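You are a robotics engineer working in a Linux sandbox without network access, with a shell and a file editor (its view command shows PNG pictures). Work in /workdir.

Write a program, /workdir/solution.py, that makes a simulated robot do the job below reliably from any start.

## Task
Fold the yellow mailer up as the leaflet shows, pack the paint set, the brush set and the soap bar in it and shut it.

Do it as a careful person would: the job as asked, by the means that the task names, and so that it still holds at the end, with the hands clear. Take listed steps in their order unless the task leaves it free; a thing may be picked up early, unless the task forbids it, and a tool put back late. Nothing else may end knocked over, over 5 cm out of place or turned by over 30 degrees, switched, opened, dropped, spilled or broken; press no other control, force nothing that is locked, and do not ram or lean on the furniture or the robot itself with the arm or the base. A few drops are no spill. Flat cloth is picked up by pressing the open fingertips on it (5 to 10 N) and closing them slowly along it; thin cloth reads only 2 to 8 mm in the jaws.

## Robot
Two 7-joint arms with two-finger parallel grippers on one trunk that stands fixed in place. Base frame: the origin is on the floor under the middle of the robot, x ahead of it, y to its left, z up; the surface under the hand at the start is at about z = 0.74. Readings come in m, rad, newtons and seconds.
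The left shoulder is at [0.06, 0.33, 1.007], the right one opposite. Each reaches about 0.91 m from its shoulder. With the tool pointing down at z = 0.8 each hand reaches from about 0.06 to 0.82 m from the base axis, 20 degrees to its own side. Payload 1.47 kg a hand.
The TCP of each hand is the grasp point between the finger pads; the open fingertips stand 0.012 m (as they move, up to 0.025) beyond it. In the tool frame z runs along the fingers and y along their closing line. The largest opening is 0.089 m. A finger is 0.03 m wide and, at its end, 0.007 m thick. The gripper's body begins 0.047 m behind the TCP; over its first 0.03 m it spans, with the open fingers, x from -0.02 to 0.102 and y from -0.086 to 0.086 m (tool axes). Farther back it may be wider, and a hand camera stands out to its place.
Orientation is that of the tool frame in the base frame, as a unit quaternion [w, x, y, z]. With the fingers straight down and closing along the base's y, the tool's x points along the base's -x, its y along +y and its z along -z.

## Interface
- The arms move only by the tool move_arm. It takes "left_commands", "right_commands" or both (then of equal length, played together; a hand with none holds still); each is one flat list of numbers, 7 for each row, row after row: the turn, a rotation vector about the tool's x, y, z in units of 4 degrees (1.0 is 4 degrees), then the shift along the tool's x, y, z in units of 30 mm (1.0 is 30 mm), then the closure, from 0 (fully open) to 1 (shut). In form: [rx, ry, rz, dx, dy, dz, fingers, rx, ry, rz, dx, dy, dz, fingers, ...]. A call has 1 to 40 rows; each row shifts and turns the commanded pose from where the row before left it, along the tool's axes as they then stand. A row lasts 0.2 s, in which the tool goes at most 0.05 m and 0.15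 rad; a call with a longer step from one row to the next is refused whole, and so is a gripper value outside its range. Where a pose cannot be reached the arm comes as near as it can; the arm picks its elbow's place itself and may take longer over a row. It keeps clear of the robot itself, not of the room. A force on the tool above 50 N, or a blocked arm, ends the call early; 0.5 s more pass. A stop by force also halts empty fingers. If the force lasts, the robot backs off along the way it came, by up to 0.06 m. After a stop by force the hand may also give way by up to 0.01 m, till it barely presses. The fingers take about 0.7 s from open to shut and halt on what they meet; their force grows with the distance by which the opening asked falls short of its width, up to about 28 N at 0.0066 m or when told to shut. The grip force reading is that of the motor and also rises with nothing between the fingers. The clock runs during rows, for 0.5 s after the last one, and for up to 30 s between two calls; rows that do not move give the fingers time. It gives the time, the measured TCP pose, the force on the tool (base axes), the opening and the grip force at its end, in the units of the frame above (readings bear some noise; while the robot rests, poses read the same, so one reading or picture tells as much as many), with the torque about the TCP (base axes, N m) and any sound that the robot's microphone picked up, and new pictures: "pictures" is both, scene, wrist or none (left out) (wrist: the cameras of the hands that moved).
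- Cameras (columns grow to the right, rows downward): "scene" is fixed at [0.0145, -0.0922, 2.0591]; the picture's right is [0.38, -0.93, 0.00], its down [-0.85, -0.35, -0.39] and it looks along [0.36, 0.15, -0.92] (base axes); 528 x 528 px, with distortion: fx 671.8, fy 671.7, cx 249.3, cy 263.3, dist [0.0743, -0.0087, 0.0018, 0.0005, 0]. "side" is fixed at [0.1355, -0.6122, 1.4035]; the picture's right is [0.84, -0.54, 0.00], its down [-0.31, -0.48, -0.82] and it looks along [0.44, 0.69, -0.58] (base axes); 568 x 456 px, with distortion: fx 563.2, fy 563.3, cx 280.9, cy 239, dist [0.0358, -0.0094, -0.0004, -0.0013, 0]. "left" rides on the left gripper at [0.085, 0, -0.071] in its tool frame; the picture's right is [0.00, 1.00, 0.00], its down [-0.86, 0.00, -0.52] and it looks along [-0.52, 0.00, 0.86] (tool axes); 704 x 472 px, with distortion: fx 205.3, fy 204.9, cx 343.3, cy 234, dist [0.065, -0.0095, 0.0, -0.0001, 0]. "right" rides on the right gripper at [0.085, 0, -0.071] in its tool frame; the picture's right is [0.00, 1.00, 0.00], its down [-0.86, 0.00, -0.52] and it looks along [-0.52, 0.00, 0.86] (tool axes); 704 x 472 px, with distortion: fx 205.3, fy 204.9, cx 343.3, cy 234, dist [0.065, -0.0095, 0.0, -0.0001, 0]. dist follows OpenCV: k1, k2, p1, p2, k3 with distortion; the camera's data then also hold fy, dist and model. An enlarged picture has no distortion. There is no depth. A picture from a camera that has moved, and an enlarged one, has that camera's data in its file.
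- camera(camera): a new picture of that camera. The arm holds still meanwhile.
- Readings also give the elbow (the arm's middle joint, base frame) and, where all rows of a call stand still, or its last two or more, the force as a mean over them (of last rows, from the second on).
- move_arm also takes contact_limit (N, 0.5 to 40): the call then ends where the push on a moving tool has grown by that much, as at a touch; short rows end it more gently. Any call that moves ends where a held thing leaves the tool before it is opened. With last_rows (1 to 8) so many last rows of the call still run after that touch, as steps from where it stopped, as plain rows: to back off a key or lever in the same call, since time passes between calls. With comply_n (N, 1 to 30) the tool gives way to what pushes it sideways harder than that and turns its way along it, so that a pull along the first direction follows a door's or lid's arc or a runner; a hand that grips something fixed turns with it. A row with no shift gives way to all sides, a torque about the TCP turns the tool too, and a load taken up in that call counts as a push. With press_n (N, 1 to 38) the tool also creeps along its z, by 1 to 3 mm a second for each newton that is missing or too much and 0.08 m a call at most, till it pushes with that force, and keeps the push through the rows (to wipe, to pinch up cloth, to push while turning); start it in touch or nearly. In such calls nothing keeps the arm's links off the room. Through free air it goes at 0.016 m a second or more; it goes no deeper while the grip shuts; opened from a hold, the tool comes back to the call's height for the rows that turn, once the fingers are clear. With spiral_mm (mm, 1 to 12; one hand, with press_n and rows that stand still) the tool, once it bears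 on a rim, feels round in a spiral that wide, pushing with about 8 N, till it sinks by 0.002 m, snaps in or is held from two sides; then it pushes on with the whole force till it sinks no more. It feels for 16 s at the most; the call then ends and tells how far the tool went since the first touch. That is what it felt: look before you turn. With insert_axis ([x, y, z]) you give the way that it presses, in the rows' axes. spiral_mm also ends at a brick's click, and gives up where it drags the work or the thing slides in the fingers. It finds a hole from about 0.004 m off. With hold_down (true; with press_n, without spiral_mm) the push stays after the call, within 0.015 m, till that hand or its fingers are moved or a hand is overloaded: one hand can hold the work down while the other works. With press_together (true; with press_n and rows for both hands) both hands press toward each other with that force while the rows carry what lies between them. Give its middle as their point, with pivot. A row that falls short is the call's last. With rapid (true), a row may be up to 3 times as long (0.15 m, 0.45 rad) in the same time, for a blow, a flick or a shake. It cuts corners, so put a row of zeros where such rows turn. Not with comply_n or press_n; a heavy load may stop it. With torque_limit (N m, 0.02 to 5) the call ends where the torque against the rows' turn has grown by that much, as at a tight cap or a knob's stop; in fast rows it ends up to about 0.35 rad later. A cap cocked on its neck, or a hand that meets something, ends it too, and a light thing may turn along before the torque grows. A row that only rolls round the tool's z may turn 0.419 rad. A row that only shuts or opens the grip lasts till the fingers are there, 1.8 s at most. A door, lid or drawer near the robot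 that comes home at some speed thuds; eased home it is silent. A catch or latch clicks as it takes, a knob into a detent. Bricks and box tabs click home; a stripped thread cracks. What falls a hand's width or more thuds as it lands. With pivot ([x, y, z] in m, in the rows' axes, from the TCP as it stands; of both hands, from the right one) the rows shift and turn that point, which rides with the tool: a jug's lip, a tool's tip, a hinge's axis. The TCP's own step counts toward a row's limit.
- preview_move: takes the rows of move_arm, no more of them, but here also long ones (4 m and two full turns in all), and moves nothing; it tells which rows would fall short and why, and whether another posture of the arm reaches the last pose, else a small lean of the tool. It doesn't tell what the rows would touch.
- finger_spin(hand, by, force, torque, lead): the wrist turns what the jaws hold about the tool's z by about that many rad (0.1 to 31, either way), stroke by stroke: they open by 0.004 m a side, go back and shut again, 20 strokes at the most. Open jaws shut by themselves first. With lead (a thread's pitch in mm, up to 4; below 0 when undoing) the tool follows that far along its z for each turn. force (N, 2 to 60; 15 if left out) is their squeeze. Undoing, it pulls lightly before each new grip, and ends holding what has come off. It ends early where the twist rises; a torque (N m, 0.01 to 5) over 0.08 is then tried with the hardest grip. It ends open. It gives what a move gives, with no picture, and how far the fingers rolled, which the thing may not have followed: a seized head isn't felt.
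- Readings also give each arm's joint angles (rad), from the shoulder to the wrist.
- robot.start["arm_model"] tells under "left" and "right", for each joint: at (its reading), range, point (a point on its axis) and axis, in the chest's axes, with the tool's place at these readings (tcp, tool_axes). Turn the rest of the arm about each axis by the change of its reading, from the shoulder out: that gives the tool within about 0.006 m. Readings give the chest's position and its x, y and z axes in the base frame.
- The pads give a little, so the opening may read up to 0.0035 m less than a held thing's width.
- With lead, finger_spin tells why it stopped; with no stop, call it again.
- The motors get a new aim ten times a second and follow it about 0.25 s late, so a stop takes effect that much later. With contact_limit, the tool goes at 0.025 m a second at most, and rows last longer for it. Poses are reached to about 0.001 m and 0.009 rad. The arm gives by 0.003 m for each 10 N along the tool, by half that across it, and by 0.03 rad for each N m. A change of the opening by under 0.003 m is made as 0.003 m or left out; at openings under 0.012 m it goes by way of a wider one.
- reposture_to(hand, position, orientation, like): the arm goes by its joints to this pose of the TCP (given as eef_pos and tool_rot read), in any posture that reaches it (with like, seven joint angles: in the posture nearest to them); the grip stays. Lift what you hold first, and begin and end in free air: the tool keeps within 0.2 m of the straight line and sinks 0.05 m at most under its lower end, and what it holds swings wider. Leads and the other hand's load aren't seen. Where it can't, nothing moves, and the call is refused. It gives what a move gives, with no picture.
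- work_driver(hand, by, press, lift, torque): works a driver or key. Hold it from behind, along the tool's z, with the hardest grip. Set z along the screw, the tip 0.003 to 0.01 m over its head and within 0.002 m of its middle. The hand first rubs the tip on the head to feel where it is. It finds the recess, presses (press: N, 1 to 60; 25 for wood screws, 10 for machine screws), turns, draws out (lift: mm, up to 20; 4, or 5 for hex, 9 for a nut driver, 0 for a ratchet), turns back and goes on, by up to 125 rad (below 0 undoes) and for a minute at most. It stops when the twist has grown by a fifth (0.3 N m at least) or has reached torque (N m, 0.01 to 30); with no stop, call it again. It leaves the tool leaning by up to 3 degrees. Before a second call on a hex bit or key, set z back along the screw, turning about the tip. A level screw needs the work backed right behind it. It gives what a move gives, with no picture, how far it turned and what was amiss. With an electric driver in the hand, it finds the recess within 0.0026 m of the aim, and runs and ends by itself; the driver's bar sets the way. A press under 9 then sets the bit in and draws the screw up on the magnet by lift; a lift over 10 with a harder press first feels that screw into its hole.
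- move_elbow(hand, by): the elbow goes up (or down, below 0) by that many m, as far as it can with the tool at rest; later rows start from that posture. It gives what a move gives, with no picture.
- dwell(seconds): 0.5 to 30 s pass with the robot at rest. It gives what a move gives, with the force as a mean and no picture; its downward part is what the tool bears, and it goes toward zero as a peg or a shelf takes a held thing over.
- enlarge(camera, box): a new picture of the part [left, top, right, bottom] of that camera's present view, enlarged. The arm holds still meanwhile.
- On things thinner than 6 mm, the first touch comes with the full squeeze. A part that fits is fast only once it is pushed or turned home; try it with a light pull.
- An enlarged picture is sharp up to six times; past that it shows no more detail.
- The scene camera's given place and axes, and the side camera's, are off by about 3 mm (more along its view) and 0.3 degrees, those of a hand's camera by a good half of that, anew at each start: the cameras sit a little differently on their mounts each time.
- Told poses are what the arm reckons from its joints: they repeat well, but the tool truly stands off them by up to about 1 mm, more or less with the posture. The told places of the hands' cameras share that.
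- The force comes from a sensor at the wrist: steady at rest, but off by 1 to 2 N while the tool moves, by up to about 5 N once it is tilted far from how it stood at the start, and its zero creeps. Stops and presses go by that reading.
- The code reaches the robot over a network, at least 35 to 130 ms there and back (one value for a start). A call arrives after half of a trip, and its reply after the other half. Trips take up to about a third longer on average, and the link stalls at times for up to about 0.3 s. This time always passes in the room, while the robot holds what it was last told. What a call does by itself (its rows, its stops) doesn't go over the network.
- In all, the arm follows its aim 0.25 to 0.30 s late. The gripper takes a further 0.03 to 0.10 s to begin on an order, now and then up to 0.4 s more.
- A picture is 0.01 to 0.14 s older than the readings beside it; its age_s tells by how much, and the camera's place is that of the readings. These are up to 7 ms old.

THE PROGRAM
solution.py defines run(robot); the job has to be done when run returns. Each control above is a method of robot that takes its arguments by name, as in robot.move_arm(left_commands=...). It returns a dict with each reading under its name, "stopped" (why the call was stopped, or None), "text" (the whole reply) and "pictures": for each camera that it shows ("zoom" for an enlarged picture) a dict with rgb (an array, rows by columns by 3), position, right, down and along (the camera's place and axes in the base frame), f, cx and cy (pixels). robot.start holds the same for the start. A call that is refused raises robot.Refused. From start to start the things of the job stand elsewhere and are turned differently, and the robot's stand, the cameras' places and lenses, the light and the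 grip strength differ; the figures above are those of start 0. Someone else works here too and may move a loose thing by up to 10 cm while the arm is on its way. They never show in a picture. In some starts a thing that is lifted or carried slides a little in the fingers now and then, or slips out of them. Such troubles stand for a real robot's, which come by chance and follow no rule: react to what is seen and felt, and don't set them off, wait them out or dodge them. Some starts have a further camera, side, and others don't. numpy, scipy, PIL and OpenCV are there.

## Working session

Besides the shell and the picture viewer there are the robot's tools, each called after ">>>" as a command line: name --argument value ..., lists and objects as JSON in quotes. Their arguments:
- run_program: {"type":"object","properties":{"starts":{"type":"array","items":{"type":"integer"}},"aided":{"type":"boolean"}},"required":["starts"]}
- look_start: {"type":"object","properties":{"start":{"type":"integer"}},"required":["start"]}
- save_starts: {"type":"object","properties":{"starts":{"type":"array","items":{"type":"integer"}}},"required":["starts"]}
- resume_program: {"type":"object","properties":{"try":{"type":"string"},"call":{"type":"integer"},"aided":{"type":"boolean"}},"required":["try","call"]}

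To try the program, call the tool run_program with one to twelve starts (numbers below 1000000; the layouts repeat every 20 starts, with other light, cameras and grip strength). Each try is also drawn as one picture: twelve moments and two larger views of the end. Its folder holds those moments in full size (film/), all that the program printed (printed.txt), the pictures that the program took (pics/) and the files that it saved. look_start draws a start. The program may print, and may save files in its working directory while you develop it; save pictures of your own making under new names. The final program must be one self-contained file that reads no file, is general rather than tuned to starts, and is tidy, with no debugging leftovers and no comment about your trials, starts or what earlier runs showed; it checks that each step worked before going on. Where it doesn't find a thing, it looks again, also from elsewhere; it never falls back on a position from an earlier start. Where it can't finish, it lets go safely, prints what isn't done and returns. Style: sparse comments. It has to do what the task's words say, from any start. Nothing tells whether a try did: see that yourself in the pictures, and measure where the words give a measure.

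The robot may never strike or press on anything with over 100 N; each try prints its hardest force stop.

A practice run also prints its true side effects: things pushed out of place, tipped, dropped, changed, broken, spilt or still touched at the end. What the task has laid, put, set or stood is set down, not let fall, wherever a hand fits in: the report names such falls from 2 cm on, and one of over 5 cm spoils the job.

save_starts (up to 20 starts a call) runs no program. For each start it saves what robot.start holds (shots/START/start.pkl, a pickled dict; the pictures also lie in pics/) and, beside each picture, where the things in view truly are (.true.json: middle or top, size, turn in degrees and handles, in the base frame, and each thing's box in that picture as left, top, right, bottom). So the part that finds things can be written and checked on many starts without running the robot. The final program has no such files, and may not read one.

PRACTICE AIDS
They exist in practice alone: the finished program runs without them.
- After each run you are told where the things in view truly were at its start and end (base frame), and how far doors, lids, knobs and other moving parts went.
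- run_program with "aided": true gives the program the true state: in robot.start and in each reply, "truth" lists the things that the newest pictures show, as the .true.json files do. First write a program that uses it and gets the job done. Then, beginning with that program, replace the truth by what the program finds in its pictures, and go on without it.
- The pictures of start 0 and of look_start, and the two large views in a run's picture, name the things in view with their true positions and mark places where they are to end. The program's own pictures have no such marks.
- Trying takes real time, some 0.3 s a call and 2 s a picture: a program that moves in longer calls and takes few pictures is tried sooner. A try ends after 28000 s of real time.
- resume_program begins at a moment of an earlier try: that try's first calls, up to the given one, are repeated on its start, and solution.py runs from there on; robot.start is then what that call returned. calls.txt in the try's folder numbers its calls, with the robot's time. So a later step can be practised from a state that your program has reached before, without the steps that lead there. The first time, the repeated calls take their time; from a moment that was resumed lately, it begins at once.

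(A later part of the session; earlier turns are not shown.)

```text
truly, parts that move: yellow mailer left inner wall turns from 90 (shut) to 0 (open) degrees: 0 at the start, 0 to 108.9 on the way, 86.3 at the end; yellow mailer left wall top turns from 90 (shut) to 0 (open) degrees: 0 at the start, 0 to 98.4 on the way, 93 at the end; yellow mailer left outer wall turns from 90 (shut) to 0 (open) degrees: 0 at the start, 0 to 90.4 on the way, 89.6 at the end; yellow mailer right front ear turns from 90 (shut) to 0 (open) degrees: -0 at the start, -0.5 to 149.8 on the way, 89.5 at the end; yellow mailer left front ear turns from 90 (shut) to 0 (open) degrees: -0 at the start, -0.5 to 148.3 on the way, 89.5 at the end; yellow mailer right outer wall turns from 90 (shut) to 0 (open) degrees: 0 at the start, 0 to 93.4 on the way, 89.6 at the end; yellow mailer right wall top turns from 90 (shut) to 0 (open) degrees: 0 at the start, 0 to 98.3 on the way, 92.6 at the end; yellow mailer front wall turns from 90 (shut) to 0 (open) degrees: 0 at the start, 0 to 134.5 on the way, 89.2 at the end
The mailer is packed and shut.

start 156: the program ran to its end; ended at 805 s after 375 calls; force stops 0; side effects: none; picture: runs/105_start156/film.png
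truly, at the start (base frame, m): yellow mailer middle [0.392, 0.094, 0.741], turned -99.0 degrees; paint set middle [0.55, 0.302, 0.749], turned 77.0 degrees; yellow mailer inside top [0.396, 0.093, 0.743], turned -99.0 degrees; brush set middle [0.417, -0.283, 0.748], turned -87.0 degrees; soap bar middle [0.521, 0.431, 0.749], turned -153.0 degrees; yellow mailer right back ear middle [0.464, -0.037, 0.741], turned to 0.0 degrees (shut 90.0, open 0.0); yellow mailer right wall top middle [0.367, -0.064, 0.741], turned to 0.0 degrees (shut 90.0, open 0.0); yellow mailer right inner wall middle [0.361, -0.098, 0.741], turned to 0.0 degrees (shut 90.0, open 0.0); yellow mailer right outer wall middle [0.372, -0.029, 0.741], turned to 0.0 degrees (shut 90.0, open 0.0); yellow mailer right lid wing middle [0.558, -0.04, 0.741], turned to 0.0 degrees (shut 90.0, open 0.0); yellow mailer left inner wall middle [0.423, 0.286, 0.741], turned to 0.0 degrees (shut 90.0, open 0.0); yellow mailer left wall top middle [0.418, 0.252, 0.741], turned to 0.0 degrees (shut 90.0, open 0.0); yellow mailer back wall middle [0.484, 0.079, 0.741], turned to -0.0 degrees (shut 90.0, open 0.0); yellow mailer right front ear middle [0.283, -0.007, 0.741], turned to -0.0 degrees (shut 90.0, open 0.0); yellow mailer lid middle [0.574, 0.064, 0.741], turned to -0.0 degrees (shut 90.0, open 0.0); yellow mailer left outer wall middle [0.412, 0.217, 0.741], turned to 0.0 degrees (shut 90.0, open 0.0)
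truly, at the end (base frame, m): yellow mailer middle [0.527, -0.003, 0.741], turned -90.0 degrees; paint set middle [0.53, 0.015, 0.752], turned -179.0 degrees; brush set middle [0.514, -0.005, 0.769], turned 90.0 degrees; soap bar middle [0.517, -0.053, 0.752], turned 0.0 degrees; yellow mailer right wall top middle [0.528, -0.093, 0.804], turned to 93.1 degrees (shut 90.0, open 0.0); yellow mailer left wall top middle [0.526, 0.088, 0.804], turned to 93.3 degrees (shut 90.0, open 0.0); yellow mailer right front ear middle [0.493, -0.093, 0.772], turned to 89.5 degrees (shut 90.0, open 0.0); yellow mailer left front ear middle [0.492, 0.087, 0.772], turned to 89.5 degrees (shut 90.0, open 0.0); yellow mailer right outer wall middle [0.528, -0.096, 0.773], turned to 89.6 degrees (shut 90.0, open 0.0); yellow mailer left outer wall middle [0.526, 0.091, 0.773], turned to 89.6 degrees (shut 90.0, open 0.0); yellow mailer right lid wing middle [0.528, -0.085, 0.779], turned to 89.0 degrees (shut 90.0, open 0.0); yellow mailer right inner wall middle [0.528, -0.089, 0.773], turned to 86.2 degrees (shut 90.0, open 0.0); yellow mailer left lid wing middle [0.527, 0.08, 0.779], turned to 89.0 degrees (shut 90.0, open 0.0); yellow mailer left inner wall middle [0.526, 0.084, 0.773], turned to 86.1 degrees (shut 90.0, open 0.0); yellow mailer right back ear middle [0.561, -0.092, 0.771], turned to 89.6 degrees (shut 90.0, open 0.0); yellow mailer left back ear middle [0.56, 0.088, 0.771], turned to 89.6 degrees (shut 90.0, open 0.0)
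truly, parts that move: yellow mailer right back ear turns from 90 (shut) to 0 (open) degrees: 0 at the start, -1.2 to 151.7 on the way, 89.6 at the end; yellow mailer right wall top turns from 90 (shut) to 0 (open) degrees: 0 at the start, -0.1 to 98.2 on the way, 93.1 at the end; yellow mailer right inner wall turns from 90 (shut) to 0 (open) degrees: 0 at the start, 0 to 108.8 on the way, 86.2 at the end; yellow mailer right outer wall turns from 90 (shut) to 0 (open) degrees: 0 at the start, 0 to 92.5 on the way, 89.6 at the end; yellow mailer right lid wing turns from 90 (shut) to 0 (open) degrees: 0 at the start, 0 to 94.1 on the way, 89 at the end; yellow mailer left inner wall turns from 90 (shut) to 0 (open) degrees: 0 at the start, 0 to 108.3 on the way, 86.1 at the end; yellow mailer left wall top turns from 90 (shut) to 0 (open) degrees: 0 at the start, -0.1 to 98.4 on the way, 93.3 at the end; yellow mailer back wall turns from 90 (shut) to 0 (open) degrees: -0 at the start, -0.3 to 136.2 on the way, 91.2 at the end
The mailer is packed and shut.

start 157: the program ran to its end; ended at 928 s after 437 calls; force stops 0; side effects: none; picture: runs/105_start157/film.png
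truly, at the start (base frame, m): yellow mailer middle [0.474, 0.013, 0.741], turned -60.0 degrees; paint set middle [0.462, 0.258, 0.749], turned 58.0 degrees; yellow mailer inside top [0.477, 0.015, 0.743], turned -60.0 degrees; brush set middle [0.459, -0.476, 0.748], turned -21.0 degrees; soap bar middle [0.602, 0.367, 0.749], turned 167.0 degrees; yellow mailer right front ear middle [0.453, -0.135, 0.741], turned to -0.0 degrees (shut 90.0, open 0.0); yellow mailer right outer wall middle [0.536, -0.095, 0.741], turned to 0.0 degrees (shut 90.0, open 0.0); yellow mailer right wall top middle [0.554, -0.125, 0.741], turned to 0.0 degrees (shut 90.0, open 0.0); yellow mailer front wall middle [0.393, -0.034, 0.741], turned to 0.0 degrees (shut 90.0, open 0.0); yellow mailer right inner wall middle [0.571, -0.155, 0.741], turned to 0.0 degrees (shut 90.0, open 0.0); yellow mailer left inner wall middle [0.376, 0.181, 0.741], turned to 0.0 degrees (shut 90.0, open 0.0); yellow mailer left wall top middle [0.394, 0.151, 0.741], turned to 0.0 degrees (shut 90.0, open 0.0); yellow mailer left outer wall middle [0.411, 0.121, 0.741], turned to 0.0 degrees (shut 90.0, open 0.0); yellow mailer left back ear middle [0.494, 0.16, 0.741], turned to 0.0 degrees (shut 90.0, open 0.0); yellow mailer right back ear middle [0.612, -0.043, 0.741], turned to 0.0 degrees (shut 90.0, open 0.0); yellow mailer left front ear middle [0.336, 0.068, 0.741], turned to -0.0 degrees (shut 90.0, open 0.0)
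truly, at the end (base frame, m): yellow mailer middle [0.526, -0.004, 0.741], turned -89.0 degrees; paint set middle [0.518, 0.012, 0.752], turned -179.0 degrees; yellow mailer inside top [0.53, -0.004, 0.743], turned -89.0 degrees; brush set middle [0.514, -0.01, 0.769], turned -89.0 degrees; soap bar middle [0.519, -0.055, 0.752], turned 1.0 degrees; yellow mailer right wall top middle [0.528, -0.094, 0.804], turned to 93.0 degrees (shut 90.0, open 0.0); yellow mailer left wall top middle [0.524, 0.086, 0.804], turned to 93.2 degrees (shut 90.0, open 0.0); yellow mailer right front ear middle [0.493, -0.095, 0.772], turned to 89.5 degrees (shut 90.0, open 0.0); yellow mailer left front ear middle [0.49, 0.086, 0.772], turned to 89.5 degrees (shut 90.0, open 0.0); yellow mailer right outer wall middle [0.528, -0.097, 0.773], turned to 89.6 degrees (shut 90.0, open 0.0); yellow mailer left outer wall middle [0.524, 0.09, 0.773], turned to 89.6 degrees (shut 90.0, open 0.0); yellow mailer right lid wing middle [0.528, -0.086, 0.779], turned to 89.0 degrees (shut 90.0, open 0.0); yellow mailer right inner wall middle [0.527, -0.09, 0.773], turned to 86.3 degrees (shut 90.0, open 0.0); yellow mailer left lid wing middle [0.524, 0.079, 0.779], turned to 89.0 degrees (shut 90.0, open 0.0); yellow mailer left inner wall middle [0.524, 0.083, 0.773], turned to 86.1 degrees (shut 90.0, open 0.0); yellow mailer right back ear middle [0.561, -0.093, 0.771], turned to 89.6 degrees (shut 90.0, open 0.0)
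truly, parts that move: yellow mailer right front ear turns from 90 (shut) to 0 (open) degrees: -0 at the start, -0.1 to 147.4 on the way, 89.5 at the end; yellow mailer right outer wall turns from 90 (shut) to 0 (open) degrees: 0 at the start, 0 to 92.8 on the way, 89.6 at the end; yellow mailer right wall top turns from 90 (shut) to 0 (open) degrees: 0 at the start, 0 to 98 on the way, 93 at the end; yellow mailer front wall turns from 90 (shut) to 0 (open) degrees: 0 at the start, 0 to 133.9 on the way, 89.2 at the end; yellow mailer right inner wall turns from 90 (shut) to 0 (open) degrees: 0 at the start, 0 to 109 on the way, 86.3 at the end; yellow mailer left inner wall turns from 90 (shut) to 0 (open) degrees: 0 at the start, 0 to 108.8 on the way, 86.1 at the end; yellow mailer left wall top turns from 90 (shut) to 0 (open) degrees: 0 at the start, -0.1 to 98.4 on the way, 93.2 at the end; yellow mailer left outer wall turns from 90 (shut) to 0 (open) degrees: 0 at the start, 0 to 90.4 on the way, 89.6 at the end
The mailer is packed and shut.

start 158: the program ran to its end; ended at 784 s after 362 calls; force stops 0; side effects: none; picture: runs/105_start158/film.png
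truly, at the start (base frame, m): yellow mailer middle [0.354, 0.093, 0.741], turned -93.0 degrees; paint set middle [0.39, 0.465, 0.749], turned 149.0 degrees; yellow mailer inside top [0.358, 0.093, 0.743], turned -93.0 degrees; brush set middle [0.336, -0.245, 0.748], turned -72.0 degrees; soap bar middle [0.651, 0.383, 0.749], turned 110.0 degrees; yellow mailer right back ear middle [0.44, -0.028, 0.741], turned to 0.0 degrees (shut 90.0, open 0.0); yellow mailer back wall middle [0.447, 0.089, 0.741], turned to -0.0 degrees (shut 90.0, open 0.0); yellow mailer right lid wing middle [0.534, -0.021, 0.741], turned to 0.0 degrees (shut 90.0, open 0.0); yellow mailer lid middle [0.538, 0.084, 0.741], turned to -0.0 degrees (shut 90.0, open 0.0); yellow mailer right outer wall middle [0.348, -0.032, 0.741], turned to 0.0 degrees (shut 90.0, open 0.0); yellow mailer right wall top middle [0.346, -0.066, 0.741], turned to 0.0 degrees (shut 90.0, open 0.0); yellow mailer left inner wall middle [0.363, 0.287, 0.741], turned to 0.0 degrees (shut 90.0, open 0.0); yellow mailer right inner wall middle [0.344, -0.101, 0.741], turned to 0.0 degrees (shut 90.0, open 0.0); yellow mailer tuck flap middle [0.626, 0.08, 0.741], turned to -0.0 degrees (shut 90.0, open 0.0); yellow mailer left back ear middle [0.451, 0.206, 0.741], turned to 0.0 degrees (shut 90.0, open 0.0); yellow mailer left lid wing middle [0.544, 0.189, 0.741], turned to 0.0 degrees (shut 90.0, open 0.0)
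truly, at the end (base frame, m): yellow mailer middle [0.528, 0.0, 0.741], turned -89.0 degrees; paint set middle [0.528, 0.018, 0.752], turned 2.0 degrees; yellow mailer inside top [0.532, 0.0, 0.743], turned -89.0 degrees; brush set middle [0.516, -0.002, 0.769], turned -89.0 degrees; soap bar middle [0.523, -0.051, 0.752], turned 1.0 degrees; yellow mailer left wall top middle [0.526, 0.091, 0.804], turned to 92.9 degrees (shut 90.0, open 0.0); yellow mailer right wall top middle [0.529, -0.09, 0.804], turned to 92.9 degrees (shut 90.0, open 0.0); yellow mailer right front ear middle [0.495, -0.09, 0.772], turned to 89.5 degrees (shut 90.0, open 0.0); yellow mailer left front ear middle [0.491, 0.09, 0.772], turned to 89.5 degrees (shut 90.0, open 0.0); yellow mailer left outer wall middle [0.526, 0.094, 0.773], turned to 89.6 degrees (shut 90.0, open 0.0); yellow mailer right outer wall middle [0.53, -0.093, 0.773], turned to 89.6 degrees (shut 90.0, open 0.0); yellow mailer left lid wing middle [0.526, 0.083, 0.779], turned to 89.0 degrees (shut 90.0, open 0.0); yellow mailer left inner wall middle [0.526, 0.087, 0.773], turned to 86.5 degrees (shut 90.0, open 0.0); yellow mailer right lid wing middle [0.53, -0.082, 0.779], turned to 89.0 degrees (shut 90.0, open 0.0); yellow mailer right inner wall middle [0.529, -0.086, 0.773], turned to 86.5 degrees (shut 90.0, open 0.0); yellow mailer left back ear middle [0.559, 0.091, 0.771], turned to 89.6 degrees (shut 90.0, open 0.0)
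truly, parts that move: yellow mailer right back ear turns from 90 (shut) to 0 (open) degrees: 0 at the start, -1.2 to 150.5 on the way, 89.6 at the end; yellow mailer back wall turns from 90 (shut) to 0 (open) degrees: -0 at the start, -0.7 to 136.2 on the way, 91.2 at the end; yellow mailer right lid wing turns from 90 (shut) to 0 (open) degrees: 0 at the start, -0.3 to 93.5 on the way, 89 at the end; yellow mailer lid turns from 90 (shut) to 0 (open) degrees: -0 at the start, -1.4 to 91 on the way, 91 at the end; yellow mailer right outer wall turns from 90 (shut) to 0 (open) degrees: 0 at the start, 0 to 92.4 on the way, 89.6 at the end; yellow mailer right wall top turns from 90 (shut) to 0 (open) degrees: 0 at the start, 0 to 98.2 on the way, 92.9 at the end; yellow mailer left inner wall turns from 90 (shut) to 0 (open) degrees: 0 at the start, 0 to 108.7 on the way, 86.5 at the end; yellow mailer right inner wall turns from 90 (shut) to 0 (open) degrees: 0 at the start, 0 to 109.4 on the way, 86.5 at the end
The mailer is packed and shut.

start 159: the program ran to its end; ended at 1038 s after 510 calls; force stops 0; side effects: none; picture: runs/105_start159/film.png
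truly, at the start (base frame, m): yellow mailer middle [0.563, 0.087, 0.741], turned -78.0 degrees; paint set middle [0.6, 0.406, 0.749], turned 152.0 degrees; yellow mailer inside top [0.567, 0.088, 0.743], turned -78.0 degrees; brush set middle [0.631, -0.227, 0.748], turned 127.0 degrees; soap bar middle [0.825, 0.364, 0.749], turned -159.0 degrees; yellow mailer right front ear middle [0.497, -0.046, 0.741], turned to -0.0 degrees (shut 90.0, open 0.0); yellow mailer right wall top middle [0.595, -0.069, 0.741], turned to 0.0 degrees (shut 90.0, open 0.0); yellow mailer right inner wall middle [0.602, -0.103, 0.741], turned to 0.0 degrees (shut 90.0, open 0.0); yellow mailer right outer wall middle [0.588, -0.035, 0.741], turned to 0.0 degrees (shut 90.0, open 0.0); yellow mailer front wall middle [0.472, 0.068, 0.741], turned to 0.0 degrees (shut 90.0, open 0.0); yellow mailer right back ear middle [0.676, -0.009, 0.741], turned to 0.0 degrees (shut 90.0, open 0.0); yellow mailer left front ear middle [0.449, 0.184, 0.741], turned to -0.0 degrees (shut 90.0, open 0.0); yellow mailer back wall middle [0.654, 0.106, 0.741], turned to -0.0 degrees (shut 90.0, open 0.0); yellow mailer left outer wall middle [0.538, 0.21, 0.741], turned to 0.0 degrees (shut 90.0, open 0.0); yellow mailer right lid wing middle [0.766, 0.021, 0.741], turned to 0.0 degrees (shut 90.0, open 0.0)
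truly, at the end (base frame, m): yellow mailer middle [0.516, -0.015, 0.741], turned -87.0 degrees; paint set middle [0.519, 0.004, 0.752], turned 3.0 degrees; yellow mailer inside top [0.52, -0.015, 0.743], turned -87.0 degrees; brush set middle [0.507, -0.235, 0.748], turned -87.0 degrees; soap bar middle [0.511, -0.065, 0.752], turned -177.0 degrees; yellow mailer right lid wing middle [0.585, -0.118, 0.865], turned to 0.2 degrees (shut 90.0, open 0.0); yellow mailer left inner wall middle [0.508, 0.179, 0.742], turned to 0.1 degrees (shut 90.0, open 0.0); yellow mailer right wall top middle [0.52, -0.105, 0.804], turned to 92.8 degrees (shut 90.0, open 0.0); yellow mailer left lid wing middle [0.576, 0.093, 0.865], turned to 0.1 degrees (shut 90.0, open 0.0); yellow mailer right front ear middle [0.486, -0.107, 0.772], turned to 89.5 degrees (shut 90.0, open 0.0); yellow mailer left wall top middle [0.509, 0.145, 0.742], turned to -0.1 degrees (shut 90.0, open 0.0); yellow mailer right outer wall middle [0.52, -0.109, 0.773], turned to 89.6 degrees (shut 90.0, open 0.0); yellow mailer right inner wall middle [0.52, -0.101, 0.773], turned to 86.5 degrees (shut 90.0, open 0.0); yellow mailer left front ear middle [0.478, 0.077, 0.772], turned to 81.8 degrees (shut 90.0, open 0.0); yellow mailer right back ear middle [0.555, -0.104, 0.772], turned to 89.5 degrees (shut 90.0, open 0.0); yellow mailer left outer wall middle [0.511, 0.11, 0.742], turned to 0.0 degrees (shut 90.0, open 0.0)
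truly, parts that move: yellow mailer right front ear turns from 90 (shut) to 0 (open) degrees: -0 at the start, -1 to 150.3 on the way, 89.5 at the end; yellow mailer right wall top turns from 90 (shut) to 0 (open) degrees: 0 at the start, 0 to 98.3 on the way, 92.8 at the end; yellow mailer right inner wall turns from 90 (shut) to 0 (open) degrees: 0 at the start, 0 to 108.7 on the way, 86.5 at the end; yellow mailer right outer wall turns from 90 (shut) to 0 (open) degrees: 0 at the start, 0 to 93 on the way, 89.6 at the end; yellow mailer front wall turns from 90 (shut) to 0 (open) degrees: 0 at the start, 0 to 134.9 on the way, 90.3 at the end; yellow mailer right back ear turns from 90 (shut) to 0 (open) degrees: 0 at the start, -1.2 to 148.8 on the way, 89.5 at the end; yellow mailer left front ear turns from 90 (shut) to 0 (open) degrees: -0 at the start, -1 to 149.2 on the way, 81.8 at the end; yellow mailer back wall turns from 90 (shut) to 0 (open) degrees: -0 at the start, -0 to 136.1 on the way, 89 at the end
pack: the mailer isn't seen as it should be
pack: the mailer isn't seen as it should be
pack: the mailer isn't seen as it should be
pack: the mailer isn't seen as it should be
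pack: the mailer isn't seen as it should be
pack: stopped in row 18 (right hand): the held thing left the tool; the commanded pose is now the measured one
pack: the mailer isn't seen as it should be
pack: the mailer isn't seen as it should be
Not done: pack the brush set; fold the lid's wings in; tuck the lid in
```

```bash
cd /workdir && cat runs/105_start159/printed.txt && wc -l runs/105_start159/calls.txt && ls runs/105_start159/pics | tr '\n' ' '
```

```text
pack: the mailer isn't seen as it should be
pack: the mailer isn't seen as it should be
pack: the mailer isn't seen as it should be
pack: the mailer isn't seen as it should be
pack: the mailer isn't seen as it should be
pack: stopped in row 18 (right hand): the held thing left the tool; the commanded pose is now the measured one
pack: the mailer isn't seen as it should be
pack: the mailer isn't seen as it should be
Not done: pack the brush set; fold the lid's wings in; tuck the lid in
510 runs/105_start159/calls.txt
000_left.json 000_left.png 000_right.json 000_right.png 000_scene.json 000_scene.png 000_side.json 000_side.png 004_scene.json 004_scene.png 005_left.json 005_left.png 006_right.json 006_right.png 009_left.json 009_left.png 026_right.json 026_right.png 045_scene.json 045_scene.png 046_left.json 046_left.png 047_right.json 047_right.png 052_scene.json 052_scene.png 053_left.json 053_left.png 054_right.json 054_right.png 062_scene.json 062_scene.png 063_left.json 063_left.png 064_right.json 064_right.png 068_scene.json 068_scene.png 069_left.json 069_left.png 070_right.json 070_right.png 072_scene.json 072_scene.png 073_left.json 073_left.png 074_right.json 074_right.png 082_scene.json 082_scene.png 083_left.json 083_left.png 084_right.json 084_right.png 088_scene.json 088_scene.png 089_left.json 089_left.png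 090_right.json 090_right.png 096_scene.json 096_scene.png 097_left.json 097_left.png 098_right.json 098_right.png 105_scene.json 105_scene.png 106_left.json 106_left.png 107_right.json 107_right.png 124_scene.json 124_scene.png 125_left.json 125_left.png 126_right.json 126_right.png 148_scene.json 148_scene.png 149_left.json 149_left.png 150_right.json 150_right.png 152_scene.json 152_scene.png 153_left.json 153_left.png 154_right.json 154_right.png 173_scene.json 173_scene.png 174_left.json 174_left.png 175_right.json 175_right.png 177_scene.json 177_scene.png 178_left.json 178_left.png 179_right.json 179_right.png 198_scene.json 198_scene.png 199_left.json 199_left.png 200_right.json 200_right.png 202_scene.json 202_scene.png 203_left.json 203_left.png 204_right.json 204_right.png 215_scene.json 215_scene.png 216_left.json 216_left.png 217_right.json 217_right.png 252_scene.json 252_scene.png 253_left.json 253_left.png 254_right.json 254_right.png 256_scene.json 256_scene.png 257_left.json 257_left.png 258_right.json 258_right.png 269_scene.json 269_scene.png 270_left.json 270_left.png 271_right.json 271_right.png 321_scene.json 321_scene.png 322_left.json 322_left.png 323_right.json 323_right.png 334_scene.json 334_scene.png 335_left.json 335_left.png 336_right.json 336_right.png 338_left.json 338_left.png 346_scene.json 346_scene.png 347_left.json 347_left.png 348_right.json 348_right.png 356_scene.json 356_scene.png 357_left.json 357_left.png 358_right.json 358_right.png 360_left.json 360_left.png 368_scene.json 368_scene.png 369_left.json 369_left.png 370_right.json 370_right.png 380_scene.json 380_scene.png 381_left.json 381_left.png 382_right.json 382_right.png 384_left.json 384_left.png 392_scene.json 392_scene.png 393_left.json 393_left.png 394_right.json 394_right.png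 404_scene.json 404_scene.png 405_left.json 405_left.png 406_right.json 406_right.png 408_right.json 408_right.png 416_scene.json 416_scene.png 417_left.json 417_left.png 418_right.json 418_right.png 425_scene.json 425_scene.png 426_left.json 426_left.png 427_right.json 427_right.png 429_right.json 429_right.png 437_scene.json 437_scene.png 438_left.json 438_left.png 439_right.json 439_right.png 446_scene.json 446_scene.png 447_left.json 447_left.png 448_right.json 448_right.png 450_right.json 450_right.png 458_scene.json 458_scene.png 459_left.json 459_left.png 460_right.json 460_right.png 467_scene.json 467_scene.png 468_left.json 468_left.png 469_right.json 469_right.png 471_right.json 471_right.png 479_scene.json 479_scene.png 480_left.json 480_left.png 481_right.json 481_right.png 488_scene.json 488_scene.png 489_left.json 489_left.png 490_right.json 490_right.png 492_right.json 492_right.png 504_scene.json 504_scene.png 505_left.json 505_left.png 506_right.json 506_right.png 508_right.json 508_right.png 516_scene.json 516_scene.png 517_left.json 517_left.png 518_right.json 518_right.png 524_scene.json 524_scene.png 525_left.json 525_left.png 526_right.json 526_right.png 528_right.json 528_right.png 536_scene.json 536_scene.png 537_left.json 537_left.png 538_right.json 538_right.png # NOTES (dev only)
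```

View /workdir/runs/105_start159/film.png

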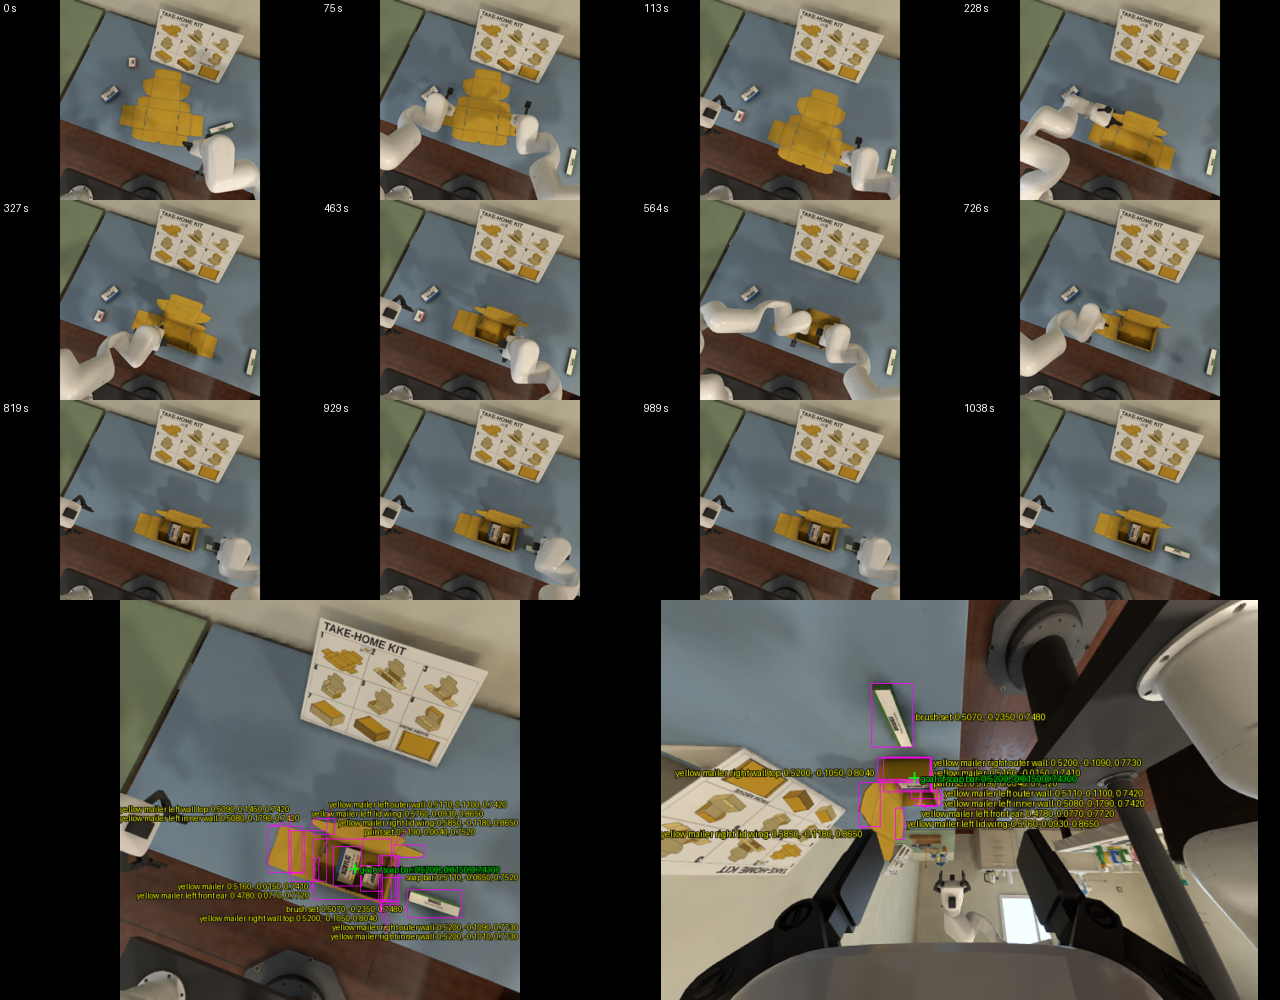

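```bash
cd /workdir && sed -n 235,318p runs/105_start159/calls.txt | cut -c1-220
```

```text
235 474.9 s move_arm
236 476.3 s move_arm
237 477.5 s move_arm
238 478.9 s move_arm
239 478.9 s camera
240 479.0 s camera
241 479.1 s camera
242 480.2 s move_arm
243 481.8 s move_arm
244 482.8 s move_arm
245 483.9 s move_arm
246 484.9 s move_arm
247 485.9 s move_arm
248 491.2 s reposture_to
249 492.6 s move_arm
250 497.4 s move_arm
251 501.1 s move_arm
252 503.5 s move_arm
253 504.5 s move_arm
254 506.7 s move_arm
255 508.1 s move_arm
256 508.9 s move_arm
257 511.7 s move_arm
258 518.1 s move_arm
259 523.7 s move_arm
260 529.3 s move_arm
261 534.9 s move_arm
262 536.0 s move_arm
263 537.3 s move_arm
264 538.1 s move_arm
265 541.1 s move_arm
266 547.5 s move_arm
267 553.0 s move_arm
268 558.6 s move_arm
269 564.2 s move_arm
270 565.4 s move_arm
271 567.0 s move_arm
272 570.1 s move_arm
273 576.5 s move_arm
274 582.1 s move_arm
275 587.7 s move_arm
276 593.3 s move_arm
277 594.5 s move_arm
278 596.0 s move_arm
279 599.0 s move_arm
280 605.5 s move_arm
281 611.1 s move_arm
282 616.7 s move_arm
283 622.4 s move_arm
284 623.3 s move_arm
285 624.5 s move_arm
286 625.7 s move_arm
287 625.8 s camera
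288 625.8 s camera
289 625.9 s camera
290 631.4 s move_arm
291 632.8 s move_arm
292 634.2 s move_arm
293 635.5 s move_arm
294 636.9 s move_arm
295 638.1 s move_arm
296 641.3 s move_arm
297 649.9 s move_arm
298 650.7 s move_arm
299 654.7 s reposture_to
300 654.7 s camera
301 654.8 s camera
302 654.9 s camera
303 663.5 s move_arm
304 663.5 s camera
305 665.0 s move_arm
306 666.8 s move_arm
307 668.4 s move_arm
308 669.7 s move_arm
309 670.5 s move_arm
310 673.9 s move_arm
311 681.9 s move_arm
312 681.9 s camera
313 682.0 s camera
314 682.1 s camera
315 686.0 s move_arm
316 687.0 s move_arm
317 688.4 s move_arm
318 697.0 s move_arm
```

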